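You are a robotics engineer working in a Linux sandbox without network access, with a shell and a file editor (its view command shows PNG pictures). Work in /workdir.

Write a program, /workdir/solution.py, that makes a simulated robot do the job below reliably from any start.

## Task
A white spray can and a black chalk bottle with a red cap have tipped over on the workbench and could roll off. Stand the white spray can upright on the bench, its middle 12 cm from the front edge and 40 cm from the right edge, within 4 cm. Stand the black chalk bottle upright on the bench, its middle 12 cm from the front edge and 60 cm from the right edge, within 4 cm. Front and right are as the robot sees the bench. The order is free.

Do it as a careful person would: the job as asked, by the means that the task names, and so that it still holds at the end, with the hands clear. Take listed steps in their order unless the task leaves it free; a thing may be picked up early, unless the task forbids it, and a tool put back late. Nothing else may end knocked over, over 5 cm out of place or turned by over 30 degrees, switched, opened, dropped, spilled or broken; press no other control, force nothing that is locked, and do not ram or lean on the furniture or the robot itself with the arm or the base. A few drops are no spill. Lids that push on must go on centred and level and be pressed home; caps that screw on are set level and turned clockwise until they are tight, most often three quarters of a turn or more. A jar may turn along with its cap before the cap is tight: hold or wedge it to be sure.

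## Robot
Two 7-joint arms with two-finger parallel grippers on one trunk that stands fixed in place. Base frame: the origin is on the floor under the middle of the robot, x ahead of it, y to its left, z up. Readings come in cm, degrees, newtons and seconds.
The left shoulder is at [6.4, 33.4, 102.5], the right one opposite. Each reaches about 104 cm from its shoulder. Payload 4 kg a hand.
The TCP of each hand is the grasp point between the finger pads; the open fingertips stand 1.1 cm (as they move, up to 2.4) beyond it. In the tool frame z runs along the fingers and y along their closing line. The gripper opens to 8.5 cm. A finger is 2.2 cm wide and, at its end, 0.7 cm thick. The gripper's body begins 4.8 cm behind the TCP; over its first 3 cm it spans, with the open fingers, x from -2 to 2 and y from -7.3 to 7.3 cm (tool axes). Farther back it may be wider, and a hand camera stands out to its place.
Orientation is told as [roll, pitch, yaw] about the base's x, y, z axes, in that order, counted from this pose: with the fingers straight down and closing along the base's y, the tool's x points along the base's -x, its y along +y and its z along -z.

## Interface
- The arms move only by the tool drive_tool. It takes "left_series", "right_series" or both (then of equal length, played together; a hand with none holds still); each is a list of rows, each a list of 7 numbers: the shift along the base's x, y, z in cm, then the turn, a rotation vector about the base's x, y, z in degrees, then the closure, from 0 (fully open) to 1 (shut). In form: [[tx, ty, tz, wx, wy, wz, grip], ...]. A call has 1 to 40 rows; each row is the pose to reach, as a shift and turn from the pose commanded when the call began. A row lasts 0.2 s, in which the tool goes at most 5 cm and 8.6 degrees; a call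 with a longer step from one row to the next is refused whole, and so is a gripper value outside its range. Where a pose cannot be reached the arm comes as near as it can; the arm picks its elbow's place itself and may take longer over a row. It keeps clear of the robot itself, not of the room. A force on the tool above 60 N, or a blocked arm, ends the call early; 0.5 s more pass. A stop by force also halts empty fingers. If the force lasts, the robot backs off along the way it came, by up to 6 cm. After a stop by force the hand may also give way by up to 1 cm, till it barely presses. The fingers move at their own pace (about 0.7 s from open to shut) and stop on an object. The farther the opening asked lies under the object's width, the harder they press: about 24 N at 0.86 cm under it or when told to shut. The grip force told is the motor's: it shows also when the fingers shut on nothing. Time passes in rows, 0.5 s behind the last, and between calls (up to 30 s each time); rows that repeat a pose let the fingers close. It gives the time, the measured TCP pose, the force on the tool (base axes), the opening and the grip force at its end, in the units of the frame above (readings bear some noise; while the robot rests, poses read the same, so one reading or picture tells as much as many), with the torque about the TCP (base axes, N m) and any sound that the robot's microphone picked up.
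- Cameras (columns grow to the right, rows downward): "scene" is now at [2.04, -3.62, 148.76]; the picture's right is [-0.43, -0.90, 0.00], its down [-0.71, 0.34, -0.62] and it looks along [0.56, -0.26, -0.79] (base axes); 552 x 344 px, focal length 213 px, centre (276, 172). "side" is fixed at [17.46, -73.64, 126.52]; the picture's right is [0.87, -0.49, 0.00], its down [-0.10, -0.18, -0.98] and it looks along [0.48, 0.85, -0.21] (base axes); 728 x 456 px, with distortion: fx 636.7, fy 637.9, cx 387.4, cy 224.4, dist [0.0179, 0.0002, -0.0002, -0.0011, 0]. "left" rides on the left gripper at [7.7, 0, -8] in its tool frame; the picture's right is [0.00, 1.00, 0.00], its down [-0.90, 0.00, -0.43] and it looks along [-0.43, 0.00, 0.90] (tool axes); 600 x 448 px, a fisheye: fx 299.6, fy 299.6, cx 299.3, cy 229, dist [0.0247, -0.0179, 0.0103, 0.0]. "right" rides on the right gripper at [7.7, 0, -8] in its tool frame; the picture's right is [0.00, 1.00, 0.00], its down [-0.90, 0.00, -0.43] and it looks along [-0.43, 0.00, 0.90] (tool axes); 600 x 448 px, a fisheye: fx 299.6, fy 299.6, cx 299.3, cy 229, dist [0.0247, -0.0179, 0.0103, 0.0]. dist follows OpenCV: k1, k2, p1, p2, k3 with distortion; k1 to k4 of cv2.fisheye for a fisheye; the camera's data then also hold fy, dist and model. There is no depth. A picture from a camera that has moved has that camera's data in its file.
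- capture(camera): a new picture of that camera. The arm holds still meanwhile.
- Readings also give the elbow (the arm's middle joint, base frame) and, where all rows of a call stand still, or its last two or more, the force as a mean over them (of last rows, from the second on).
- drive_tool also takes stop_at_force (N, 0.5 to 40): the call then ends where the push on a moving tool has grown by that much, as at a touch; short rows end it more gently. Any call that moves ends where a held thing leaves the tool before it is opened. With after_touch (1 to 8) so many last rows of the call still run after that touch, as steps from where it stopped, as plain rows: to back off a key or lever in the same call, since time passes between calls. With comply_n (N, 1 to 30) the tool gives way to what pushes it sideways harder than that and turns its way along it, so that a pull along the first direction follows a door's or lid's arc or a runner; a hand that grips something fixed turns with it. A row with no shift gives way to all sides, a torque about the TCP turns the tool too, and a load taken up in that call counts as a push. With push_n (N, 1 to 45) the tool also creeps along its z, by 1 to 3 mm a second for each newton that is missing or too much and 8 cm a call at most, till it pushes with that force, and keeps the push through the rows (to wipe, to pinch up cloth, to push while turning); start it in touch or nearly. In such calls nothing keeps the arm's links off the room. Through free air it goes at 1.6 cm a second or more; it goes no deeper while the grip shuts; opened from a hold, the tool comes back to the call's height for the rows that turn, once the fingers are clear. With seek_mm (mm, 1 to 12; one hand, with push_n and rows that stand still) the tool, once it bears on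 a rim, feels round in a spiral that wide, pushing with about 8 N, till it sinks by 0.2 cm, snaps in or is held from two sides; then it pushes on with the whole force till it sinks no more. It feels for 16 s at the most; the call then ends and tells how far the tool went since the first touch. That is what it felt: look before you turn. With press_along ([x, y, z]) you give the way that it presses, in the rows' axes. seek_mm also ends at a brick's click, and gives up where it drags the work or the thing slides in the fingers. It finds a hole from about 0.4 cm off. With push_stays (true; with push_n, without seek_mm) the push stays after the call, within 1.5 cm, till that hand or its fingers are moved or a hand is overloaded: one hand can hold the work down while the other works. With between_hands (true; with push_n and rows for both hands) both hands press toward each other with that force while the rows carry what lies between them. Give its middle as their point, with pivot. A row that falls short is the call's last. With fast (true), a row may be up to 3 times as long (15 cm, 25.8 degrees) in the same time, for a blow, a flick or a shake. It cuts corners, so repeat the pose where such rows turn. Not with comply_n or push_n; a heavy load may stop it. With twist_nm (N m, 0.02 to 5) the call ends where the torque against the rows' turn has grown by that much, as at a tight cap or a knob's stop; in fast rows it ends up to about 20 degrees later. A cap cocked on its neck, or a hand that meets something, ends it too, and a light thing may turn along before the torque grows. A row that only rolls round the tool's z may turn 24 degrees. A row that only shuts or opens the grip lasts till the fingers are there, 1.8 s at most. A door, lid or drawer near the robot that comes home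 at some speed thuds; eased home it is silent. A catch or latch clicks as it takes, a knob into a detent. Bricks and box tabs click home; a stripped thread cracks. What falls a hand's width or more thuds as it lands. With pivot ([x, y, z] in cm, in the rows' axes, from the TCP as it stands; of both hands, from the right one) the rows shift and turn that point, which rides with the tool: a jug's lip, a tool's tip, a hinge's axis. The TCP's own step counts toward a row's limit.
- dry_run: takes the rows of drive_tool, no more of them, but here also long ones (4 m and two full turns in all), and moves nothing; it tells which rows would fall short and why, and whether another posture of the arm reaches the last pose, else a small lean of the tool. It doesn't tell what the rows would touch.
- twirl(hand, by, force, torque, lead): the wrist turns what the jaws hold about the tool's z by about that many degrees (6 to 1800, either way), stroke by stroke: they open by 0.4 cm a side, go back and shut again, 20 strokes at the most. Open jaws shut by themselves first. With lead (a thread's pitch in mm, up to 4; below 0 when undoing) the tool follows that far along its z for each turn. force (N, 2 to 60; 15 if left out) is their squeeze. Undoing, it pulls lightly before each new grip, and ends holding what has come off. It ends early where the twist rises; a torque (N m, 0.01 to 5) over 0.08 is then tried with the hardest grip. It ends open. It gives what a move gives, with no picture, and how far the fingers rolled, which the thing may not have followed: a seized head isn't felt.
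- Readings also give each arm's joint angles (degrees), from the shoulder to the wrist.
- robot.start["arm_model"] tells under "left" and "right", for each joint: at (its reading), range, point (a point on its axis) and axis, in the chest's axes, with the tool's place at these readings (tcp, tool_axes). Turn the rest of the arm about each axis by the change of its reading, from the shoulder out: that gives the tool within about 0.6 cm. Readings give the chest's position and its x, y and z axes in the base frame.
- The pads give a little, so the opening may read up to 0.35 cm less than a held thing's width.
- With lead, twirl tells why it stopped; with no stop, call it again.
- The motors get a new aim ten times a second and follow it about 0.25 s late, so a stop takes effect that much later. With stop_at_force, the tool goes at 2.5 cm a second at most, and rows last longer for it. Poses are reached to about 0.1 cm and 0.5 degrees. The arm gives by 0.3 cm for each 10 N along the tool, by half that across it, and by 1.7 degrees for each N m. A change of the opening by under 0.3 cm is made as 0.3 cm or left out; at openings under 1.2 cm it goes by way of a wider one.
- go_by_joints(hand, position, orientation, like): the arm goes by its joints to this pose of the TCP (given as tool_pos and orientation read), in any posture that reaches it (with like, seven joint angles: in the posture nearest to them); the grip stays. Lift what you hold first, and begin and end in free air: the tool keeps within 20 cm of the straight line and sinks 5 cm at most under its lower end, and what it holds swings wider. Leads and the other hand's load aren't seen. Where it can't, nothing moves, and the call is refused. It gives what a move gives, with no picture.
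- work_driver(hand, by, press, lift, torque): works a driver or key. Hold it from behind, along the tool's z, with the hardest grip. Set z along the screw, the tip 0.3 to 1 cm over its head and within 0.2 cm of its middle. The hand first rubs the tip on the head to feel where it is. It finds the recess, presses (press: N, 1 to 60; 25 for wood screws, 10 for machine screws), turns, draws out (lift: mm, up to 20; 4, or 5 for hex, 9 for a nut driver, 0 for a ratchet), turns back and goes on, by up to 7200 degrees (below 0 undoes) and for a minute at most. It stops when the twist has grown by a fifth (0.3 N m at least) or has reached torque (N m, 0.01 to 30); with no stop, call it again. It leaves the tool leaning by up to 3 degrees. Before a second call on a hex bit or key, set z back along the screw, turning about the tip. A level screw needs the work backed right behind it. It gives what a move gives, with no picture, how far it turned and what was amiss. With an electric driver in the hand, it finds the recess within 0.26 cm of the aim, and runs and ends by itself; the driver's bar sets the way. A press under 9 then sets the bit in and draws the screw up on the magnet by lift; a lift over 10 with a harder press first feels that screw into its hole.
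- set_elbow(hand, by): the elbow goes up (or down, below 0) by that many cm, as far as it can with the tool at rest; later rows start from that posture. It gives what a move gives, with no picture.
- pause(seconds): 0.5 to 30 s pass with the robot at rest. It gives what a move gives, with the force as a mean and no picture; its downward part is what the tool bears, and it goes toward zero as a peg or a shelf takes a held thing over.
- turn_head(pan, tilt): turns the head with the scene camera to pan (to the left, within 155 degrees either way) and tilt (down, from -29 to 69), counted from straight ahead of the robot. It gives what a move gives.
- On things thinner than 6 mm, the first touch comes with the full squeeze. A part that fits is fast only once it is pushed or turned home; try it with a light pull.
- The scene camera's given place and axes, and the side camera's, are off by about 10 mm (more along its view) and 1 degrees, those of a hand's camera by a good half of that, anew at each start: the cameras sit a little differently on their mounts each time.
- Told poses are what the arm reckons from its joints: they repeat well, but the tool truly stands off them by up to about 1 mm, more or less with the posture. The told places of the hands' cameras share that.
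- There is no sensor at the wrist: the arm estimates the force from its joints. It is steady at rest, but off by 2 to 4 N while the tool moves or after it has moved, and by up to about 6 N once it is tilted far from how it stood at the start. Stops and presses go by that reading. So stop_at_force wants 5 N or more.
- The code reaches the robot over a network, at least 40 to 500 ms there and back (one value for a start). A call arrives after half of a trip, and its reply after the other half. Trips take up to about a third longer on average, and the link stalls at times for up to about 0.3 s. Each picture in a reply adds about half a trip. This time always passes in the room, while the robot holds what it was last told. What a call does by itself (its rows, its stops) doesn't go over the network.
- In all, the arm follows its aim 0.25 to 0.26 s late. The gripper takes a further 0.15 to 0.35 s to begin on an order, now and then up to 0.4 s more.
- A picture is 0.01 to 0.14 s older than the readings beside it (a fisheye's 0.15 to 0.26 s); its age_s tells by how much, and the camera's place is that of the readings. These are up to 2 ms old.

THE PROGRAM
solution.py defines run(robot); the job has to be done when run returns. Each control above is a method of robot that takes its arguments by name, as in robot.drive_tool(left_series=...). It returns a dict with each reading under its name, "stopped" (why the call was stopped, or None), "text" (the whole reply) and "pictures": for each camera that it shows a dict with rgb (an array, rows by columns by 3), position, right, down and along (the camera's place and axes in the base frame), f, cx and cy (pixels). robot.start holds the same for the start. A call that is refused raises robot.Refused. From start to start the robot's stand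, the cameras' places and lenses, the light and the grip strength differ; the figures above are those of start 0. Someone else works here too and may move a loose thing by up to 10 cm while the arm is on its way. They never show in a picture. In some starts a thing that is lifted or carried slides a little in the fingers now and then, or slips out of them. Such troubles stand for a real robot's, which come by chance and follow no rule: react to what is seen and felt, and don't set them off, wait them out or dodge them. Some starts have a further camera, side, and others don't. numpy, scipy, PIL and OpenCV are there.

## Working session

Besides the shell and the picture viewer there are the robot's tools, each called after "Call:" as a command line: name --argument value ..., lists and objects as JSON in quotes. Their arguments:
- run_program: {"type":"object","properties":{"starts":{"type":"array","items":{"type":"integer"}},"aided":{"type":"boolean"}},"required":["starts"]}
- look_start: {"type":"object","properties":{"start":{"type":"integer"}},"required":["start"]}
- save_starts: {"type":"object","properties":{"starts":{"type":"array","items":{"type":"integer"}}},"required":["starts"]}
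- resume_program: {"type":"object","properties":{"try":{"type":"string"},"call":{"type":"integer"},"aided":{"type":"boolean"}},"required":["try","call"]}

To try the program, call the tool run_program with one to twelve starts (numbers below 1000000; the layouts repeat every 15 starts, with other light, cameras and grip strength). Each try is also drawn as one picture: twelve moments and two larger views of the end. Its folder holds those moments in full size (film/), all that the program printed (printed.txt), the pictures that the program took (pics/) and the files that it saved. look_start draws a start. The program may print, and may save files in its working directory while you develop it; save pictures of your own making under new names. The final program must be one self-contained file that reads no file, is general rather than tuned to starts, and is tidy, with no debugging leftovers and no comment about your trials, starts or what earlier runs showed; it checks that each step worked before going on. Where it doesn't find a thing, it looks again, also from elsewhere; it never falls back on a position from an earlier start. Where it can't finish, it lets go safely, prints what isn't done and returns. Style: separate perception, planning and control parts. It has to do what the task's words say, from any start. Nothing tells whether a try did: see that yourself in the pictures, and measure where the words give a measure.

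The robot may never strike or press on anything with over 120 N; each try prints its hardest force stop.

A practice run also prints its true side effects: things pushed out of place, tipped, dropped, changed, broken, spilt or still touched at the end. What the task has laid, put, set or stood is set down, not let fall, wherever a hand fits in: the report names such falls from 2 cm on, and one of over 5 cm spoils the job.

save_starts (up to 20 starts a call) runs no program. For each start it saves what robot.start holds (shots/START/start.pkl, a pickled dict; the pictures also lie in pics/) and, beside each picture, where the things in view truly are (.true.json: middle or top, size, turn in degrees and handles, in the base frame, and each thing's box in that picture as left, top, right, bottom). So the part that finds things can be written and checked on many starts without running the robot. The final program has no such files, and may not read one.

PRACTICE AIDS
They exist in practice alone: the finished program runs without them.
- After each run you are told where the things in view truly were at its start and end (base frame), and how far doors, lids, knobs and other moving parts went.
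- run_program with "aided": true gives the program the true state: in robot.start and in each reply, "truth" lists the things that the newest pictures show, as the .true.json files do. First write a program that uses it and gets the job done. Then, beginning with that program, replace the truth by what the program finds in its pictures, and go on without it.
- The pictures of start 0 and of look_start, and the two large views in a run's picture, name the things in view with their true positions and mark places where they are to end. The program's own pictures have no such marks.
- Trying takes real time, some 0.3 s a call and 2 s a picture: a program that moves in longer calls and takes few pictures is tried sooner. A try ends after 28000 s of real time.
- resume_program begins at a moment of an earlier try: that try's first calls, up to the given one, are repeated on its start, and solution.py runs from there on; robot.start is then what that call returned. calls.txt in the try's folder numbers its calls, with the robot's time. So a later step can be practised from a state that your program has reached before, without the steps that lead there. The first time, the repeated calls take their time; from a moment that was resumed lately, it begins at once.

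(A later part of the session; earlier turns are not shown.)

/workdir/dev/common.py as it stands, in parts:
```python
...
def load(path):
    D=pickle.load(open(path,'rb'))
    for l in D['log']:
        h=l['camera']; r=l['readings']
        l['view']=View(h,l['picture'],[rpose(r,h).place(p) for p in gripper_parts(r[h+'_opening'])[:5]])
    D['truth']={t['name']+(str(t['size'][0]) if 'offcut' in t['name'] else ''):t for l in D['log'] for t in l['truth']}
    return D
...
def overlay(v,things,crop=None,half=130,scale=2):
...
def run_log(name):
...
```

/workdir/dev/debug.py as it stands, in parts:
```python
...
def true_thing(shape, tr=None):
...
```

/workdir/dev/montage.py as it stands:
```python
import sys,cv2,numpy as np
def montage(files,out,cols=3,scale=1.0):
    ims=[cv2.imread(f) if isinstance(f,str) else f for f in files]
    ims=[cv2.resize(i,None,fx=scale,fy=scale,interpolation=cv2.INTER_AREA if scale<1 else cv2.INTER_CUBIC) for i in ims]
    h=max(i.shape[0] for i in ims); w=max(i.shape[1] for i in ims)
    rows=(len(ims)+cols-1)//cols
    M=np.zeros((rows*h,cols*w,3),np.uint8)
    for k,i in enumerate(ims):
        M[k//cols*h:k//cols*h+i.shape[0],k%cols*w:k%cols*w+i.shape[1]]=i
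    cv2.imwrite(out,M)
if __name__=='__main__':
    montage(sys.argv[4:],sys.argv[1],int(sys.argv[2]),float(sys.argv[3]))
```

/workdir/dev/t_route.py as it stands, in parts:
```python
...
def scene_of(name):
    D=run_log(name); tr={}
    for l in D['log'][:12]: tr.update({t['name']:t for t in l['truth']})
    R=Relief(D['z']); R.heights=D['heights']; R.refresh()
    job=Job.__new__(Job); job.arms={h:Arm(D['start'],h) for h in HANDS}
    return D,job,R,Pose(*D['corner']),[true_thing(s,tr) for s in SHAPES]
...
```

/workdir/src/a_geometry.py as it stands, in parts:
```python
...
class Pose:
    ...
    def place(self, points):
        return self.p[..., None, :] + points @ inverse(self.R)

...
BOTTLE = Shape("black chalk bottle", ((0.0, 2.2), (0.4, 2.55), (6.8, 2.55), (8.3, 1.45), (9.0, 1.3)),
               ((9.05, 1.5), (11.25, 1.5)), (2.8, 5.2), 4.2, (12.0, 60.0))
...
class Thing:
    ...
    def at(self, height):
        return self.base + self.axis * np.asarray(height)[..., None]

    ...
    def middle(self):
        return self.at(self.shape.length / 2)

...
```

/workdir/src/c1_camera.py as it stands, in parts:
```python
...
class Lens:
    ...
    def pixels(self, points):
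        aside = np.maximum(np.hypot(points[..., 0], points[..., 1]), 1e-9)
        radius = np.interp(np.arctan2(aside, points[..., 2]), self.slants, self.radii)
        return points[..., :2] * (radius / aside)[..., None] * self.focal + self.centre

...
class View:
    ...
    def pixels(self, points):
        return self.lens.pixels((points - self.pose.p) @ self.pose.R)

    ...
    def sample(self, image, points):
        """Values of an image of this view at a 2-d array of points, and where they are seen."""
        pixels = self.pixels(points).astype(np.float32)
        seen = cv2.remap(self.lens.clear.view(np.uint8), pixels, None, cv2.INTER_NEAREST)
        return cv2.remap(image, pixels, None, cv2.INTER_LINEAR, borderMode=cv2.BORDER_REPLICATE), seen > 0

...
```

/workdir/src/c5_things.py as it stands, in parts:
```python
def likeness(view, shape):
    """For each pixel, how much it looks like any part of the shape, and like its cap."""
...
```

View /workdir/dev/m1.png

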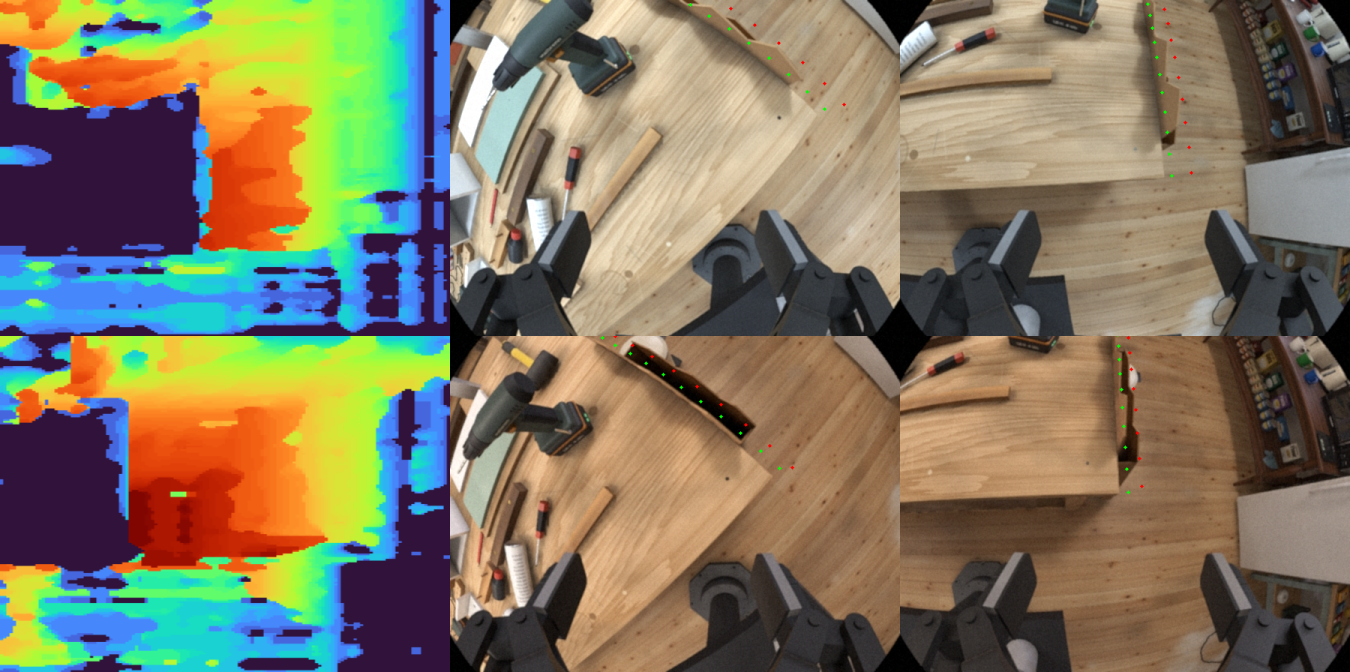

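```bash
cd /workdir/dev && python - <<'E'
from t_route import *
D,job,R,corner,th=scene_of('013_start0')
print(sorted({t['name'] for l in D['log'] for t in l['truth']}))
import glob,json
names={}
for f in glob.glob('/workdir/shots/[036]/pics/*.true.json'):
    J=json.load(open(f)); J=J if isinstance(J,list) else sum([v for v in J.values() if isinstance(v,list)],[])
    for t in J: names[t['name']]=t
print([(k,v.get('centre'),v.get('size')) for k,v in names.items() if 'cart' in k or 'box' in k or 'card' in k])
# side-on resample in a vertical plane next to the edge
ims=[]
for n in ('013_start0','013_start4'):
  D,job,R,corner,th=scene_of(n)
  for i in (6,7,11,12):
    v=D['V'][i]; x,z=np.meshgrid(np.arange(-5,70,.2),np.arange(15,-5,-.2)); P=corner.place(np.stack([x,0*x-1.5,z],-1))
    im,seen=v.sample(v.rgb,P); im=(im*seen[...,None])[...,::-1].astype('uint8').copy(); im[[25,50,75],::6]=(0,255,0); ims.append(im)
montage(ims,'m1.png',4,0.9)
E
```

```text
['assembly bench', 'battery', 'bench drill', 'bench drill chuck', 'bench drill direction switch', 'bench drill trigger', 'bench impact driver', 'bench impact driver chuck', 'bench impact driver direction switch', 'bench impact driver trigger', 'cam lock', 'carpenter pencil', 'chalk bottle', 'chalk bottle cap', 'cross-head screwdriver', 'dowel', 'dowelled rail', 'drawer front', 'first old screw head', 'floor offcut', 'fly spray can', 'fly spray cap', 'front right screw', 'front right screw head', 'old batten', 'second old screw head', 'waste elbow']
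[]
```

View /workdir/dev/m1.png

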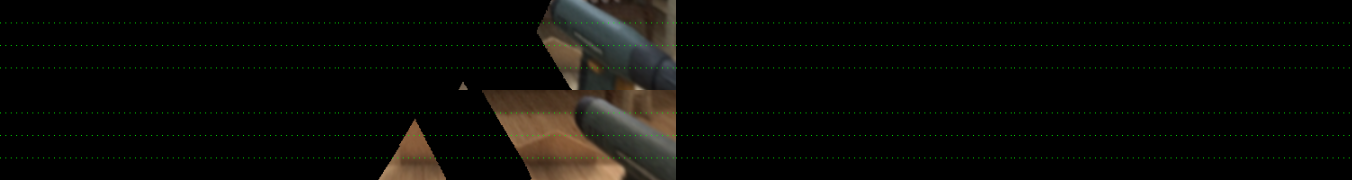

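```bash
cd /workdir/dev && python - <<'E'
from common import *
D=run_log('013_start1'); ims=[]
for i in (58,59,60,61):
    v=D['V'][i]; t=true_thing(BOTTLE,v.truth); c=v.pixels(t.middle[None])[0]
    L=likeness(v,BOTTLE); im=(np.dstack([L[...,0]*v.lens.clear]*2+[L[...,1]])*255).astype('uint8')
    ims+=[overlay(v,[t],crop=t.middle,half=80),cv2.resize(cv2.getRectSubPix(im,(160,160),tuple(map(float,c.round()))),None,fx=2,fy=2)]
    p=v.pixels(t.at(np.array([3.,10.5]))).astype(int); print([np.median(v.colours[y-4:y+5,x-4:x+5].reshape(-1,3),0) for x,y in p],v.wood, v.rgb[p[0,1],p[0,0]])
montage(ims,'m1.png',4,1)
E
cd ..; grep -h -B1 "inspected bottle.* 1\. *\] err" runs/01[1-3]*/notes.txt | grep fits | sed -E 's/.*fits \[\(array\(\[[^]]*\]\), ([0-9.]+)\).*\]\), ([0-9.]+)\).*\]\), ([0-9.]+)\)\]/\1,\2,\3/' | tr '\n' ' '
```

```text
[array([ 0.07, -0.54, -0.47], dtype=float32), array([ 0.07, -0.53, -0.46], dtype=float32)] [5.49 5.27 4.76] [252.13 105.83  66.45]
[array([-1.31, -1.29, -1.18], dtype=float32), array([ 0.11, -0.31, -0.17], dtype=float32)] [5.46 5.22 4.7 ] [53.1  41.82 24.64]
[array([-1.37, -1.27, -1.04], dtype=float32), array([ 0.06, -0.24, -0.07], dtype=float32)] [5.51 5.28 4.76] [55.19 47.02 34.28]
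[array([-1.14, -1.1 , -0.99], dtype=float32), array([ 0.14, -0.22, -0.04], dtype=float32)] [5.43 5.19 4.67] [61.72 48.24 29.09]
351s v44    fits [(array([58.9, -5. , 93.5]), 0.84), (array([61.5, -5.2, 90.8]), 0.13), (array([57.6, -8. , 90.4]), -0.0)] 0.74,0.52,0.3 0.83,0.13,0.08 0.76,0.76,0.76 0.82,0.01,0.16 0.77,0.13,0.06 336s v49    fits [(array([59. , -5.8, 93.7]), 0.78), (array([61.4, -6.2, 90.7]), -0.0), (array([57.9, -8.4, 90.5]), -0.04)] 0.78,0.0,0.0 0.77,0.43,0.29 462s v52    fits [(array([59.2, -4.8, 93.5]), 0.8), (array([62.1, -5. , 91. ]), -0.02), (array([58.8, -6.7, 89.9]), 0.03)] 426s v65    fits [(array([59.3, -0.8, 93.7]), 0.82), (array([61.8, -0.9, 91.3]), 0.12), (array([58.3, -3.3, 90.4]), -0.05)] 0.77,0.44,0.26 0.8,0.51,0.8 
```

```bash
cd /workdir; ls; wc -l src/*.py; ls dev runs 2>/dev/null | head -80
```

```text
dev
keep
pics
runs
shots
solution.py
src
start0
  228 src/a_geometry.py
   31 src/b_gripper.py
   97 src/c1_camera.py
   69 src/c2_calib.py
   48 src/c4_sweep.py
   38 src/c4b_edges.py
   60 src/c4c_relief.py
  175 src/c5_things.py
   54 src/c6_scene.py
  206 src/d1_arms.py
  258 src/d2_moves.py
   93 src/e_control.py
  344 src/f_job.py
 1701 total
dev:
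armtest.py
brief.sh
build.py
common.py
debug.py
drop.py
gather.py
iktest.py
m1.png
m2.png
m3.png
montage.py
sc_drop.py
show.sh
t_cal.py
t_col.py
t_corner.py
t_det.py
t_dsm.py
t_edge.py
t_find.py
t_held.py
t_held2.py
t_lab.py
t_map.py
t_mont.py
t_moves.py
t_null.py
t_ortho.py
t_ov.py
t_own.py
t_plan.py
t_plan2.py
t_r2.py
t_rand.py
t_rel.py
t_route.py
t_watch.py

runs:
003_start0
004_start0
005_start1
005_start15
005_start16
005_start2
005_start22
006_start0
007_start1
007_start2
007_start3
007_start4
008_start5
008_start6
008_start7
008_start8
009_start10
009_start11
009_start8
009_start9
010_start0
010_start1
010_start2
011_start10
011_start3
011_start8
011_start9
012_start12
012_start13
012_start14
012_start9
013_start0
013_start1
013_start2
013_start4
013_start5
013_start6
```

```bash
cd /workdir; cat src/a_geometry.py src/b_gripper.py src/c1_camera.py
```

```text
"""Stand the spray can and the chalk bottle upright at their places on the bench.

Parts: geometry, perception (cameras, bench, things), planning (arms, paths, grasps),
control (moves and grips) and the job that ties them together.
Lengths are in cm and angles in radians, in the robot's base frame, unless a name says otherwise.
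"""
import copy
import itertools
from dataclasses import dataclass, replace

import cv2
import numpy as np
from scipy import ndimage, optimize
from scipy.spatial.transform import Rotation, Slerp

# ======================================================================================
# Geometry
# ======================================================================================

HANDS = ("left", "right")
OTHER = {"left": "right", "right": "left"}
UP = np.array([0.0, 0.0, 1.0])
FINGERS_DOWN = np.diag([-1.0, 1.0, -1.0])


class Trouble(Exception):
    """A step did not work out; the message says which."""


def norm(v):
    return np.linalg.norm(v, axis=-1)


def unit(v):
    return v / np.maximum(norm(v), 1e-9)[..., None]


def dot(a, b):
    return (a * b).sum(-1)


def level(v):
    return v * np.array([1.0, 1.0, 0.0])


def heading(angle):
    return np.stack([np.cos(angle), np.sin(angle), np.zeros_like(angle)], -1)


def apply(rotation, v):
    return np.einsum("...ij,...j->...i", rotation, v)


def inverse(rotation):
    return np.swapaxes(rotation, -1, -2)


def turn(vector):
    """Rotation matrices for rotation vectors of any batch shape."""
    vector = np.asarray(vector, float)
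    return Rotation.from_rotvec(vector.reshape(-1, 3)).as_matrix().reshape(vector.shape + (3,))


def turn_vector(rotation):
    return Rotation.from_matrix(rotation.reshape(-1, 3, 3)).as_rotvec().reshape(rotation.shape[:-1])


def swing(a, b):
    """Rotation vector of the shortest turn from direction a to direction b."""
    normal = np.cross(a, b)
    return unit(normal) * np.arctan2(norm(normal), dot(a, b))[..., None]


def frame(z, x):
    """Axes (as columns) with the given z and with x as near to the given one as can be."""
    z = unit(np.asarray(z, float))
    x = unit(x - z * dot(x, z)[..., None])
    return np.stack(np.broadcast_arrays(x, np.cross(z, x), z), -1)


def ramp(values, low, high):
    return np.clip((values - low) / (high - low), 0, 1)


def shortfall(value, wanted):
    """The square of the share by which a value stays under what is wanted."""
    return np.maximum(1 - value / wanted, 0) ** 2


def combinations(*choices):
    """One array for each list of choices, together running through all combinations."""
    return np.array(list(itertools.product(*choices)), float).T


@dataclass
class Pose:
    """A position and axes, or a batch of them (a path is a batch too)."""
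    p: np.ndarray
    R: np.ndarray

    def __getitem__(self, index):
        return Pose(self.p[index], self.R[index])

    def __len__(self):
        return len(self.p)

    def shifted(self, by):
        p = self.p + by
        return Pose(p, np.broadcast_to(self.R, p.shape + (3,)))

    def backed(self, distance):
        return self.shifted(-self.R[..., 2] * np.asarray(distance)[..., None])

    def place(self, points):
        return self.p[..., None, :] + points @ inverse(self.R)

    def local(self, points):
        return (points - self.p[..., None, :]) @ self.R


@dataclass
class Batch:
    """Base of records whose fields are all arrays or poses with one entry for each candidate."""

    def __getitem__(self, index):
        return type(self)(*(field[index] for field in vars(self).values()))


def chain(*poses):
    """One path through single poses and paths."""
    return Pose(np.concatenate([pose.p.reshape(-1, 3) for pose in poses]),
                np.concatenate([pose.R.reshape(-1, 3, 3) for pose in poses]))


def path_lengths(paths, units):
    """The length of each step along paths, in units of a shift or of a turn, whichever is more."""
    turned = turn_vector(paths.R[..., 1:, :, :] @ inverse(paths.R[..., :-1, :, :]))
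    return np.maximum(norm(np.diff(paths.p, axis=-2)) / units[0], norm(turned) / units[1])


@dataclass(frozen=True)
class Shape:
    """A round thing: its body and its cap as (height over the base, radius) rings."""
    name: str
    body: tuple
    cap: tuple
    holds: tuple        # range of heights where the fingers may take it
    balance: float      # height of its centre of mass
    place: tuple        # where it is to stand: from the bench's front edge and from its right edge

    @property
    def radius(self):
        return max(radius for _, radius in self.body)

    @property
    def length(self):
        return self.cap[-1][0]

    def radius_at(self, height):
        return np.interp(height, *np.array(self.body + self.cap).T)

    def distance(self, height, radial):
        """Distance to the surface from points given in cylinder coordinates."""
        beside = radial - self.radius_at(height)
        beyond = np.maximum(-height, height - self.length)
        return np.hypot(np.maximum(beside, 0), np.maximum(beyond, 0)) + np.minimum(np.maximum(beside, beyond), 0)


CAN = Shape("white spray can", ((0.0, 3.1), (20.5, 3.1)), ((20.6, 3.05), (25.4, 3.05)), (7.0, 16.0), 10.8, (12.0, 40.0))
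BOTTLE = Shape("black chalk bottle", ((0.0, 2.2), (0.4, 2.55), (6.8, 2.55), (8.3, 1.45), (9.0, 1.3)),
               ((9.05, 1.5), (11.25, 1.5)), (2.8, 5.2), 4.2, (12.0, 60.0))
SHAPES = (CAN, BOTTLE)


@dataclass
class Thing:
    """A shape somewhere: the middle of its base and the direction from there to its cap."""
    shape: Shape
    base: np.ndarray
    axis: np.ndarray

    def at(self, height):
        return self.base + self.axis * np.asarray(height)[..., None]

    @property
    def middle(self):
        return self.at(self.shape.length / 2)

    @property
    def tilt(self):
        return np.arccos(np.clip(self.axis[..., 2], -1, 1))

    @property
    def lies(self):
        return abs(self.axis[2]) < 0.7

    def distance(self, points):
        offset = points - self.base
        height = dot(offset, self.axis)
        return self.shape.distance(height, norm(offset - self.axis * height[..., None]))

    def rings(self, profile, count=24):
        """Points round the rings of a profile, with the batch shape in front."""
        axes = frame(self.axis, np.array([0.6, 0.48, 0.64]))
        angle = np.linspace(0, 2 * np.pi, count, endpoint=False)
        points = np.concatenate([heading(angle) * radius + UP * height for height, radius in profile])
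        return Pose(self.base, axes).place(points)

    def skin(self, count=12):
        heights = np.linspace(0, self.shape.length, 9)
        return self.rings(zip(heights, self.shape.radius_at(heights)), count)

    def underside(self):
        """Points right under the axis from end to end, with the batch shape in front."""
        lowest = self.base - UP * self.shape.radius * np.sin(self.tilt)[..., None]
        return lowest[..., None, :] + self.axis[..., None, :] * np.linspace(0, self.shape.length, 9)[:, None]

    def offset_from(self, other):
        """How far the end that has moved most is from where it is in the other pose."""
        ends = np.array([0.0, self.shape.length])
        return norm(self.at(ends) - other.at(ends)).max()

    def seen_from(self, pose):
        return Thing(self.shape, apply(inverse(pose.R), self.base - pose.p), apply(inverse(pose.R), self.axis))

    def carried_by(self, pose):
        return Thing(self.shape, pose.p + apply(pose.R, self.base), apply(pose.R, self.axis))


FULL_OPENING = 8.5
BALL_RADIUS = 5.0    # of the balls that stand for an arm's links and its hand
HAND_BALLS = np.array([[0, 0, -2.0], [0, 2.5, -8.0], [0, -2.5, -8.0], [6.0, 0, -11.0]])


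def fingertip(opening):
    """How far the fingertips stand beyond the TCP; they swing forward as they close."""
    return np.sqrt(5.7 ** 2 - (opening / 2 - 0.55) ** 2) - 3.24


def gripper_parts(opening):
    """Convex parts of the hand as sets of points in the tool frame: the two fingers first."""
    def box(x, y, z):
        return combinations(x, y, z).T

    def drum(radius, heights):
        return np.concatenate([heading(np.arange(10) * np.pi / 5) * radius + UP * z for z in heights])

    gap, tip = opening / 2, fingertip(opening)
    finger = np.concatenate([box((-1.1, 0, 1.1), (gap, gap + 0.7), (tip,)),
                             box((-1.0, 1.0), (gap, gap + 1.4), (tip - 0.6, tip - 2.2, tip - 3.9))])
    links = box((-1.9, 1.9), (gap, gap + 3.0), (tip - 4.7, tip - 8.0, tip - 11.0))
    mirror = np.array([1, -1, 1])
    return [finger, finger * mirror, links, links * mirror,
            box((-2.0, 0, 2.0), (-3.0, -1.5, 0, 1.5, 3.0), (-4.8, -7.0, -9.0)),     # palm
            drum(3.9, (-9.0, -13.0, -17.0, -21.0)),                                 # flange
            box((6.7, 10.1), (-1.4, 0, 1.4), (-7.8, -11.4)),                        # camera
            box((-6.0, -3.8), (-1.5, 0, 1.5), (-7.2, -11.8)),                       # connector
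            box((3.8, 7.6), (-5.0, 0, 5.0), (-14.0, -16.6))]                        # wrist module


# ======================================================================================
# Perception
# ======================================================================================

class Lens:
    """Maps between a camera's own axes and its pixels; `clear` marks the pixels that show the room."""

    def __init__(self, picture):
        self.focal = np.array([picture["f"], picture.get("fy", picture["f"])])
        self.centre = np.array([picture["cx"], picture["cy"]])
        self.size = np.array(picture["rgb"].shape[1::-1])
        self.slants = np.linspace(0, 1.45, 400)
        if picture.get("model") == "fisheye":
            self.radii = self.slants * np.polyval([*picture["dist"][::-1], 1.0], self.slants ** 2)
            widest = 1.0
        else:
            self.radii, widest = np.tan(self.slants), 1.4
        self.all_rays = self.rays(np.stack(np.meshgrid(*map(np.arange, self.size)), -1)).astype(np.float32)
        self.clear = self.all_rays[..., 2] > np.cos(widest)

    def pixels(self, points):
        aside = np.maximum(np.hypot(points[..., 0], points[..., 1]), 1e-9)
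        radius = np.interp(np.arctan2(aside, points[..., 2]), self.slants, self.radii)
        return points[..., :2] * (radius / aside)[..., None] * self.focal + self.centre

    def rays(self, pixels):
        flat = (pixels - self.centre) / self.focal
        slant = np.interp(norm(flat), self.radii, self.slants)[..., None]
        return np.concatenate([unit(flat) * np.sin(slant), np.cos(slant)], -1)

    def sees(self, points):
        pixels = np.rint(self.pixels(points)).astype(int)
        inside = np.clip(pixels, 1, self.size - 2)
        return (pixels == inside).all(-1) & self.clear[inside[..., 1], inside[..., 0]]

    def block(self, solids, margin):
        """Mark as hidden what lies behind convex solids, each given as points in the camera's axes."""
        hidden = np.zeros(self.clear.shape, np.uint8)
        spikes = np.concatenate([np.eye(3), -np.eye(3)]) * margin
        for points in solids:
            points = (points[:, None] + spikes).reshape(-1, 3)
            points = points[points[:, 2] > 0.3]
            if len(points) > 2:
                cv2.fillConvexPoly(hidden, cv2.convexHull(self.pixels(points).astype(np.int32)), 1)
        self.clear = self.clear & (hidden == 0)


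class View:
    """One picture with the pose it was taken from and the robot's own solids at that time."""

    def __init__(self, camera, picture, solids):
        self.camera, self.picture, self.solids = camera, picture, solids
        self.rgb = cv2.GaussianBlur(picture["rgb"].astype(np.float32), (0, 0), 0.7)
        axes = np.column_stack([picture["right"], picture["down"], picture["along"]])
        self.told = Pose(np.array(picture["position"], float), Rotation.from_matrix(axes).as_matrix())
        self.correct(np.zeros(6), 0.9)

    def moved(self, error):
        """The camera's pose if its mount is off by this shift and turn (in its own axes)."""
        return Pose(self.told.p + self.told.R @ error[:3], self.told.R @ turn(error[3:]))

    def correct(self, error, margin):
        self.pose, self.lens = self.moved(error), Lens(self.picture)
        self.lens.block([self.pose.local(points) for points in self.solids], margin)

    def pixels(self, points):
        return self.lens.pixels((points - self.pose.p) @ self.pose.R)

    def sees(self, points):
        return self.lens.sees((points - self.pose.p) @ self.pose.R)

    def sample(self, image, points):
        """Values of an image of this view at a 2-d array of points, and where they are seen."""
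        pixels = self.pixels(points).astype(np.float32)
        seen = cv2.remap(self.lens.clear.view(np.uint8), pixels, None, cv2.INTER_NEAREST)
        return cv2.remap(image, pixels, None, cv2.INTER_LINEAR, borderMode=cv2.BORDER_REPLICATE), seen > 0

    def without(self, things):
        """The same view, but blind to the pixels that show these things."""
        view = copy.copy(self)
        view.lens = copy.copy(self.lens)
        for thing in things:
            gaps = ray_gaps(thing, self.pose.p, self.lens.all_rays @ self.pose.R.T)
            view.lens.clear = view.lens.clear & (np.minimum(*gaps) > 0.25)
        return view

    def balance(self, top, wood=None):
        """Log colours relative to the bench's wood, which fills most of the view near the camera."""
        logs = np.log(self.rgb + 8)
        ahead = np.r_[max(self.pose.p[0], 60.0), self.pose.p[1]]
        values, seen = self.sample(logs, flat_grid(ahead - (15, 40), ahead + (15, 40), 1.0, top))
        if wood is not None:
            seen &= np.ptp(values - wood, axis=-1) < 0.15
            values, seen = np.concatenate([values[seen], np.tile(wood, (30, 1))]), slice(None)
        self.wood = np.median(values[seen], 0)
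        self.colours = (logs - self.wood).astype(np.float32)
```

```bash
cd /workdir; cat src/c2_calib.py src/c4_sweep.py src/c4b_edges.py src/c4c_relief.py
```

```text
def flat_grid(low, high, cell, height):
    """Points of a level grid; rows run along x and columns along y."""
    x, y = np.meshgrid(np.arange(low[0], high[0], cell), np.arange(low[1], high[1], cell), indexing="ij")
    return np.stack([x, y, np.full_like(x, height)], -1)


def blur(image, sigma):
    return cv2.GaussianBlur(image, (0, 0), sigma)


def texture(rgb, seen, sigma):
    """Local contrast of the brightness, free of exposure and soft shadows."""
    bright = np.log(rgb @ np.float32([0.2, 0.4, 0.4]) + 12)
    weight = seen.astype(np.float32)
    cover = blur(weight, sigma) + 1e-4
    detail = (bright - blur(bright * weight, sigma) / cover) * weight
    return detail / np.sqrt(blur(detail ** 2, sigma) / cover + 0.006 ** 2)


def match_marks(views):
    """Marks seen in two views, as rows of (view, view) and of (ray, ray) in the cameras' axes."""
    finder, found = cv2.SIFT_create(2500, contrastThreshold=0.02, edgeThreshold=15), []
    for view in views:
        eye = view.pose.p
        grid = flat_grid(eye - 62, eye + 62, 0.2, eye[2] - 45)
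        rgb, seen = view.sample(view.rgb, grid)
        image = np.clip(128 + 45 * texture(rgb, seen, 8), 0, 255).astype(np.uint8)
        marks, traits = finder.detectAndCompute(image, cv2.erode(seen.view(np.uint8), np.ones((13, 13))))
        places = grid[0, 0] + np.array([[m.pt[1] - 0.25, m.pt[0] - 0.25, 0] for m in marks]).reshape(-1, 3) * 0.2
        found.append((unit(places - eye) @ view.pose.R, np.radians([m.angle for m in marks]), traits))
    pairs, rays = [], []
    for (i, (rays_i, angles_i, traits_i)), (j, (rays_j, angles_j, traits_j)) in itertools.combinations(enumerate(found), 2):
        if min(len(rays_i), len(rays_j)) < 2 or not 5 < norm(views[i].pose.p - views[j].pose.p) < 60:
            continue
        for best, second in cv2.BFMatcher().knnMatch(traits_i, traits_j, k=2):
            aligned = np.cos(angles_i[best.queryIdx] - angles_j[best.trainIdx]) > 0.95
            if aligned and best.distance < 0.8 * second.distance:
                pairs.append((i, j))
                rays.append((rays_i[best.queryIdx], rays_j[best.trainIdx]))
    return np.array(pairs, int).reshape(-1, 2), np.array(rays).reshape(-1, 2, 3)


def calibrate(views):
    """The bench's height and each camera's mount error, from marks on the bench that views share."""
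    cameras = sorted({view.camera for view in views})
    pairs, rays = match_marks(views)

    def mismatch(unknown, use):
        errors = dict(zip(cameras, unknown[1:].reshape(-1, 6)))
        poses = chain(*(view.moved(errors[view.camera]) for view in views))[pairs[use]]
        lines = apply(poses.R, rays[use])
        hits = poses.p + lines * ((unknown[0] - poses.p[..., 2]) / lines[..., 2])[..., None]
        return (hits[:, 0] - hits[:, 1])[:, :2]

    told = np.zeros(6 * len(cameras))
    heights = np.arange(45.0, min(view.pose.p[2] for view in views) - 15, 0.5)
    votes = [(norm(mismatch(np.r_[height, told], slice(None))) < 1.2).sum() for height in heights]
    unknown = np.r_[heights[np.argmax(votes)], told]
    spread = np.tile([0.6] * 3 + [0.012] * 3, len(cameras))
    for limit in (2.5, 1.0, 0.4, 0.25):
        use = norm(mismatch(unknown, slice(None))) < limit
        if use.sum() < 40:
            raise Trouble("the bench top is not in sight")
        unknown = optimize.least_squares(
            lambda u: np.r_[mismatch(u, use).ravel(), 0.1 * u[1:] / spread], unknown, loss="cauchy", f_scale=limit / 3).x
    note('cal',len(pairs),use.sum(),norm(mismatch(unknown,use)).mean().round(3)) #DEBUG
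    return unknown[0], dict(zip(cameras, unknown[1:].reshape(-1, 6)))


def agreement(views, layers, grid, window):
    """How the views agree on a surface at the grid: correlation, colour, colour spread and number of views."""
    count, total, squares = (np.zeros(grid.shape[:2] + (4,), np.float32) for _ in range(3))
    for view, layer in zip(views, layers):
        values, seen = view.sample(layer, grid)
        values *= seen[..., None]
        count += seen[..., None]
        total += values
        squares += values ** 2
    others = np.maximum(count - 1, 0)
    shared = blur(((total ** 2 - squares) / np.maximum(count, 1))[..., 0], window)
    whole = blur((others * squares / np.maximum(count, 1))[..., 0], window)
    variance = (squares - total ** 2 / np.maximum(count, 1)) / np.maximum(others, 1)
    colour = (total / np.maximum(count, 1))[..., 1:]
    return shared / (whole + 0.05), colour, np.sqrt(np.maximum(variance[..., 1:], 0).mean(-1)), count[..., 0]


def matching_layers(view):
    return np.dstack([texture(view.rgb, view.lens.clear, 4), view.colours])


def smooth_costs(costs, step_cost, jump_cost):
    """Semi-global smoothing of a cost volume (rows by columns by heights)."""
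    total = np.zeros_like(costs)
    for axis, direction in itertools.product((0, 1), (1, -1)):
        lines, sums = (np.moveaxis(volume, axis, 0)[::direction] for volume in (costs, total))
        run = np.zeros_like(lines[0])
        for line, out in zip(lines, sums):
            run -= run.min(-1, keepdims=True)
            run = line + np.minimum(np.minimum(run, ndimage.minimum_filter1d(run, 3) + step_cost), jump_cost)
            out += run
    return total


def sweep_heights(views, grid, highest):
    """Height of the surface over each point of a grid on the bench."""
    layers = [matching_layers(view) for view in views]
    heights = np.arange(0, highest, 0.4, dtype=np.float32)
    costs = []
    for height in heights:
        correlation, colour, spread, count = agreement(views, layers, grid + UP * height, 1.6)
        not_wood = ramp(np.maximum(np.ptp(colour, axis=-1), -0.3 * colour[..., 1]), 0.15, 0.35)
        support = np.maximum(ramp(correlation, 0.1, 0.9), 0.6 * not_wood) * blur(ramp(spread, 0.3, 0.05), 0.8)
        trust = ramp(count, 1, 4)
        costs.append(trust * (1 - support) + (1 - trust) * 0.75 + 0.006 * height)
    best = smooth_costs(np.stack(costs, -1).astype(np.float32), 0.3, 1.8).argmin(-1)
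    return cv2.medianBlur(heights[best], 5)


def find_corner(views, top):
    """The bench's front right corner, with x to the back and y to the left along its edges; or None."""
    layers, cell = [matching_layers(view) for view in views], 0.25
    grid = flat_grid((15, -120), (95, 20), cell, top)
    correlation, _, _, count = agreement(views, layers, grid, 2.5)
    evidence = np.where(count >= 3, np.clip(correlation - 0.4, -0.3, 0.3), 0).astype(np.float32)

    def strip(corner, low, high):
        """Evidence for the bench top in a rectangle given in the corner's axes."""
        points = corner.place(flat_grid(low, high, cell, 0.0))
        return cv2.remap(evidence, ((points - grid[0, 0]) / cell)[..., 1::-1].astype(np.float32), None, cv2.INTER_LINEAR)

    def best_corner(angle):
        middle = Pose(grid.mean((0, 1)), turn(UP * angle))
        behind = strip(middle, (-40, -70), (40, 70))[::-1, ::-1].cumsum(0).cumsum(1)[::-1, ::-1]
        score = behind[:-80] - 0.8 * behind[80:]
        row, column = np.unravel_index(score.argmax(), score.shape)
        return score[row, column], middle.shifted(middle.R @ (row * cell - 40, column * cell - 70, 0))

    corner = max(map(best_corner, np.radians(np.arange(-25, 25.1, 0.5))), key=lambda entry: entry[0])[1]
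    if (strip(corner, (1, 1), (12, 30)).mean() < 0.1 or strip(corner, (-6, 0), (-1, 30)).mean() > -0.1
            or strip(corner, (0, -6), (12, -1)).mean() > -0.1):
        return None

    def sharpest(corner, axis, length):
        """The greatest change of colour across an edge near to where it is expected, and the corner moved there."""
        across, along = np.meshgrid(np.arange(-1.5, 2.0, 0.1), np.arange(1.0, length, 0.5), indexing="ij")
        points = corner.p + across[..., None] * corner.R[:, axis] + along[..., None] * corner.R[:, 1 - axis]
        colours, seen = map(np.array, zip(*(view.sample(view.colours, points) for view in views)))
        steps = norm((np.diff(colours, axis=1) * seen.all(1)[:, None, :, None]).sum((0, 2)))
        return steps.max(), corner.shifted(corner.R[:, axis] * (across[steps.argmax(), 0] + 0.05))

    trials = [Pose(corner.p + corner.R[:, 0] * 35 * angle, turn(UP * angle) @ corner.R)
              for angle in np.radians(np.arange(-3.5, 3.6, 0.2))]
    corner = max((sharpest(trial, 0, 70.0) for trial in trials), key=lambda entry: entry[0])[1]
    return sharpest(corner, 1, 12.0)[1]


class Relief:
    """Height map of the bench and of the clutter on it, without the things to be stood up."""
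    CELL = 0.25
    RADII = (0.0, 0.25, 0.5, 0.75, 1.0, 1.5, 2.0, 3.0, 4.5, 6.5, 9.0)

    def __init__(self, top):
        self.top = top
        self.grid = flat_grid((15, -110), (130, 110), self.CELL, top)
        self.heights = np.zeros(self.grid.shape[:2], np.float32)
        self.refresh()

    def disc(self, radius):
        return cv2.getStructuringElement(cv2.MORPH_ELLIPSE, (2 * round(radius / self.CELL) + 1,) * 2)

    def refresh(self):
        self.grown, self.shrunk = (np.stack([change(self.heights, self.disc(radius)) for radius in self.RADII], -1)
                                   for change in (cv2.dilate, cv2.erode))
        self.bare = ndimage.distance_transform_edt(np.pad(self.heights < 1.0, 1))[1:-1, 1:-1] * self.CELL

    def cells(self, points):
        index = np.rint((points[..., :2] - self.grid[0, 0, :2]) / self.CELL).astype(int)
        return tuple(np.moveaxis(np.clip(index, 0, np.array(self.heights.shape) - 1), -1, 0))

    def survey(self, views, corner):
        """Map the whole bench coarsely. Tall clutter may overhang, so it is taken as taller and wider."""
        heights = sweep_heights(views, self.grid[::2, ::2], 28.0).repeat(2, 0).repeat(2, 1)
        heights *= (corner.local(self.grid)[..., :2] > 1.5).all(-1)
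        tall = cv2.dilate(cv2.erode(np.uint8(heights > 9), self.disc(2.0)), self.disc(6.0))
        self.heights = np.maximum(heights, 26.0 * tall).astype(np.float32)
        self.refresh()

    def refine(self, views, thing, corner):
        """Map the low clutter next to a thing finely."""
        (top_row, bottom_row), (left, right) = self.cells(thing.middle + np.array([[-22.0], [22.0]]))
        patch = np.s_[top_row:bottom_row, left:right]
        grid, old = self.grid[patch], self.heights[patch]
        new = sweep_heights(views, grid, 9.0) * (corner.local(grid)[..., :2] > 1.5).all(-1)
        self.heights[patch] = np.where((thing.distance(grid) < 7.0) & (old < 20.0), new, old)
        self.refresh()

    def clearance(self, points):
        """Distance from each point to the surface, negative under it."""
        def distance(rises):
            return np.sqrt((np.maximum(rises, 0) ** 2 + np.float32(self.RADII) ** 2).min(-1))

        heights = (points[..., 2:] - self.top).astype(np.float32)
        room = np.minimum(distance(heights - self.grown[self.cells(points)]), 11.0)
        under = room == 0
        room[under] = -distance(self.shrunk[self.cells(points[under])] - heights[under])
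        return room - np.sign(room) * self.CELL / 2

    def headroom(self, points, radius):
        """How high each point is over the highest clutter within a radius (one of RADII)."""
        return points[..., 2] - self.top - self.grown[..., self.RADII.index(radius)][self.cells(points)]

    def bare_around(self, points):
        """How far the bench is bare round the spot under each point."""
        return self.bare[self.cells(points)]
```

```bash
cd /workdir; cat src/c5_things.py src/c6_scene.py
```

```text
def likeness(view, shape):
    """For each pixel, how much it looks like any part of the shape, and like its cap."""
    red, green, blue = np.moveaxis(view.colours, -1, 0)
    if shape is CAN:
        pale = ramp(blue - red, 0.11, 0.28) * ramp(np.maximum(green, blue), -0.8, -0.45)
        return np.dstack([pale, pale])
    black = ramp(blue - red + 0.11 * ramp(green, -0.9, -1.3), 0.06, 0.2) * ramp(green, 0.0, -0.35)
    cap = ramp(red - green, 0.3, 0.52)
    return np.dstack([np.maximum(black, cap), cap])


def ray_gaps(thing, eyes, rays):
    """By how much rays pass the thing's body and its cap; negative where they hit."""
    offset = eyes - thing.base
    height, climb = dot(offset, thing.axis), dot(rays, thing.axis)
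    climb = np.where(np.abs(climb) < 1e-4, 1e-4, climb)
    aside, drift = offset - height[..., None] * thing.axis, rays - climb[..., None] * thing.axis
    square, cross, pace = dot(aside, aside), dot(aside, drift), dot(drift, drift) + 1e-9

    def radial(distance):
        distance = np.maximum(distance, 0)
        return np.sqrt(np.maximum(square + 2 * cross * distance + pace * distance ** 2, 0))

    nearest = np.maximum(-cross / pace, 0)
    passing, gaps = height + climb * nearest, []
    for profile in (thing.shape.body, thing.shape.cap):
        heights, radii = np.array(profile).T
        gap = np.maximum(radial(nearest) - np.interp(passing, heights, radii),
                         np.maximum(heights[0] - passing, passing - heights[-1]))
        for ring, radius in profile:
            gap = np.minimum(gap, radial((ring - height) / climb) - radius)
        gaps.append(gap)
    return gaps


def silhouette(thing, eyes, rays, softness):
    """Soft masks of the whole thing and of the visible part of its cap."""
    body, cap = (ramp(gap, softness, -softness) for gap in ray_gaps(thing, eyes, rays))
    cap_in_front = dot(rays, thing.axis) < 0
    return np.minimum(body + cap, 1), np.where(cap_in_front, cap, cap * (1 - body))


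def pixels_near(thing, views, band, others=()):
    """A sample of the pixels on the thing and in a band round it: eyes, rays, likenesses and those of the backdrop."""
    samples = []
    for view in views:
        rays, looks = view.lens.all_rays @ view.pose.R.T, likeness(view, thing.shape)
        gaps, clear = np.minimum(*ray_gaps(thing, view.pose.p, rays)), view.lens.clear.copy()
        for other in others:
            if norm(other.middle - view.pose.p) < norm(thing.middle - view.pose.p):
                near = clear & (gaps < 2 * band)
                clear[near] = np.minimum(*ray_gaps(other, view.pose.p, rays[near])) > 0.4
        ring = np.float32(clear & (gaps > 0.7 * band) & (gaps < 2 * band))
        reach = 0.7 * band * view.lens.focal[0] / norm(thing.middle - view.pose.p)
        backdrop = blur(np.float32(looks[..., 0]) * ring, reach) / (blur(ring, reach) + 1e-3)
        index = np.random.default_rng(0).permutation(np.flatnonzero(clear & (gaps < band)))[:3000]
        samples.append((np.tile(view.pose.p, (len(index), 1)), rays.reshape(-1, 3)[index],
                        looks.reshape(-1, 2)[index], backdrop.ravel()[index]))
    return [np.concatenate(column) for column in zip(*samples)]


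def fit_thing(guess, views, leeway, axes=np.eye(3), others=()):
    """The pose near the guess whose outline fits the pictures best, and a match from 0 to 1.

    leeway: the shifts and turns to expect along and about the given axes.
    """
    def posed(change):
        axis = turn(axes @ change[3:]) @ guess.axis
        return Thing(guess.shape, guess.middle + axes @ change[:3] - axis * guess.shape.length / 2, axis)

    def misfit(scaled):
        whole, cap = silhouette(posed(scaled * leeway), eyes, rays, softness)
        parts = [whole + (1 - whole) * backdrop - looks[:, 0]] + ([cap - looks[:, 1]] if guess.shape is BOTTLE else [])
        return np.concatenate(parts + [1.5 * scaled])

    scaled = np.zeros(6)
    for band, softness in ((3.0, 0.9), (1.2, 0.2)):
        eyes, rays, looks, backdrop = pixels_near(posed(scaled * leeway), views, band, others)
        if len(rays) < 150:
            return guess, 0.0
        scaled = optimize.least_squares(misfit, scaled, max_nfev=25, xtol=1e-4, ftol=1e-5).x
    thing = posed(scaled * leeway)
    whole, cap = silhouette(thing, eyes, rays, softness)

    def mean(values, weights):
        return (values @ weights + 0.6 * 20) / (weights.sum() + 20)

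    fill = min(mean(looks[:, 0], whole), mean(looks[:, 1], cap) + 0.1)
    return thing, float(fill - looks[:, 0] @ (1 - whole) / ((1 - whole).sum() + 20))


def cap_contrast(thing, views):
    """How much darker the can's cap end is than its base end; negative if it is taken the wrong way round."""
    contrasts = []
    for view in views:
        toward = frame(thing.axis, view.pose.p - thing.middle)
        height, angle = np.meshgrid(np.linspace(1.2, 4.2, 10), np.linspace(-0.8, 0.8, 12))
        patch = thing.at(height) + heading(angle) @ toward.T * thing.shape.radius
        ends = [view.sample(view.colours, patch + thing.axis * shift) for shift in (0, thing.shape.length - 5.4)]
        if all(seen.mean() > 0.7 for _, seen in ends):
            contrasts.append(np.subtract(*(np.percentile(colours[seen].mean(-1), 65) for colours, seen in ends)))
    return np.mean(contrasts) if contrasts else 0.0


def spot_candidates(shape, views, top, low, high, count):
    """The likeliest poses of the shape, lying or standing, between two corners on the bench."""
    cell, likes, layers = 0.5, [likeness(view, shape) for view in views], {}
    grid = flat_grid(low, high, cell, top)

    def layer(height):
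        if height not in layers:
            values, seen = map(np.array, zip(*(v.sample(like, grid + UP * height) for v, like in zip(views, likes))))
            layers[height] = blur((values * seen[..., None]).sum(0) / (seen.sum(0)[..., None] + 0.3), 0.7)
        return layers[height]

    def mean_at(points, part):
        total = 0
        for x, y, z in points:
            total += cv2.warpAffine(layer(round(z, 1))[..., part], np.float32([[1, 0, -y / cell], [0, 1, -x / cell]]),
                                    grid.shape[1::-1], flags=cv2.INTER_NEAREST)
        return total / len(points)

    def rows(heights, radii, angles):
        return np.array([(r * np.cos(a), r * np.sin(a), h) for h, r in zip(heights, radii) for a in angles])

    along, found = np.linspace(0.8, shape.length - 0.8, 8), []
    for axis in [*heading(np.arange(36) * np.pi / 18), UP]:
        standing = bool(axis[2] > 0.5)
        base = UP * 0.0 if standing else UP * shape.radius - axis * shape.length / 2
        pose = Pose(base, frame(axis, np.array([1.0, 0, 0]) if standing else np.cross(UP, axis)))
        angles = np.arange(4) * np.pi / 2 if standing else (0, np.pi)
        around = rows(along, shape.radius_at(along) + 2.0, angles)
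        ends = np.array([[0, 0, -2.5], [0, 0, shape.length + 2.5]])[standing:]
        score = (np.minimum(mean_at(pose.place(rows(along, shape.radius_at(along) * 0.6, angles)), 0),
                            mean_at(pose.place(rows([shape.length - 1.1], [0.5], angles)), 1) + 0.1)
                 - 0.5 * mean_at(pose.place(around), 0) - 0.2 * mean_at(pose.place(ends), 0))
        for _ in range(count):
            row, column = np.unravel_index(score.argmax(), score.shape)
            found.append((score[row, column], Thing(shape, grid[row, column] + base, axis)))
            score[max(row - 12, 0):row + 13, max(column - 12, 0):column + 13] = -1
    best = []
    for score, thing in sorted(found, key=lambda entry: -entry[0]):
        if score > 0.2 and all(norm(thing.middle - other.middle) > 4.0 for other in best):
            best.append(thing)
    return best[:count]


FREE_LEEWAY = np.array([3.0, 3.0, 0.8, 0.12, 0.12, 0.5])
RESTING_LEEWAY = np.array([2.0, 2.0, 0.005, 0.001, 0.001, 0.3])
HELD_LEEWAY = np.array([1.0, 0.05, 1.0, 0.01, 0.25, 0.01])


def resting(thing, top):
    """The nearest pose in which the thing lies or stands flat on the bench."""
    axis, height = (unit(level(thing.axis)), thing.shape.radius) if thing.lies else (UP, thing.shape.length / 2)
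    return Thing(thing.shape, level(thing.middle) + UP * (top + height) - axis * thing.shape.length / 2, axis)


def find_thing(shape, views, top, low, high, others=()):
    """The shape's pose between two corners on the bench, or None."""
    fits = [fit_thing(guess, views, FREE_LEEWAY, others=others)
            for guess in spot_candidates(shape, views, top, low, high, 3)]
    note('   fits',[(t.middle.round(1),round(m,2)) for t,m in fits]) #DEBUG
    thing, match = max(fits, key=lambda fit: fit[1], default=(None, 0.0))
    if match < 0.58:
        return None
    if resting(thing, top).offset_from(thing) < 1.5:
        thing = fit_thing(resting(thing, top), views, RESTING_LEEWAY, others=others)[0]
    if shape is CAN: note('   cap',round(cap_contrast(thing, views),3)) #DEBUG
    if shape is CAN and cap_contrast(thing, views) < 0:
        return Thing(shape, thing.at(shape.length), -thing.axis)
    return thing



class Scene:
    """What is known of the bench and the things on it, all from this run's pictures."""

    def __init__(self, views):
        self.top, self.errors = calibrate(views)
        for view in views:
            view.correct(self.errors[view.camera], 0.3)
            view.balance(self.top)
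        self.wood = {camera: np.median([view.wood for view in views if view.camera == camera], 0) for camera in self.errors}
        self.corner = find_corner(views, self.top)
        if self.corner is None:
            raise Trouble("the bench's front right corner is not in sight")
        self.things = {}
        for shape in SHAPES:
            self.search(shape, views)
        self.relief = Relief(self.top)
        self.relief.survey([view.without(self.known()) for view in views], self.corner)

    def known(self, but=None):
        return [thing for shape, thing in self.things.items() if thing and shape is not but]

    def adopt(self, view):
        view.correct(self.errors[view.camera], 0.3)
        view.balance(self.top, self.wood[view.camera])
        return view

    def goal(self, shape):
        return Thing(shape, self.corner.p + self.corner.R @ (*shape.place, 0.0), UP)

    def is_in_place(self, shape):
        thing = self.things[shape]
        return bool(thing) and thing.tilt < 0.12 and norm(thing.middle - self.goal(shape).middle) < 3.2

    def height_of(self, thing):
        return thing.skin()[:, 2].min() - self.top

    def settle(self, thing):
        """Expect a thing that was let go to rest on the bench right under where it was."""
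        self.things[thing.shape] = resting(thing, self.top)

    def search(self, shape, views):
        """Look for a thing on all of the bench that the arms can reach."""
        low = self.corner.p
        self.things[shape] = find_thing(shape, views, self.top, low, low + (62, 150, 0), self.known(shape))

    def locate(self, shape, views, near):
        """Look for a thing round a point, in close views; these also map the clutter next to it."""
        thing = self.things[shape] = find_thing(shape, views, self.top, near - 26, near + 26, self.known(shape))
        if thing and norm(level(thing.middle - near)) < 6.0:
            self.relief.refine([view.without(self.known()) for view in views], thing, self.corner)
            return True
        return False
```

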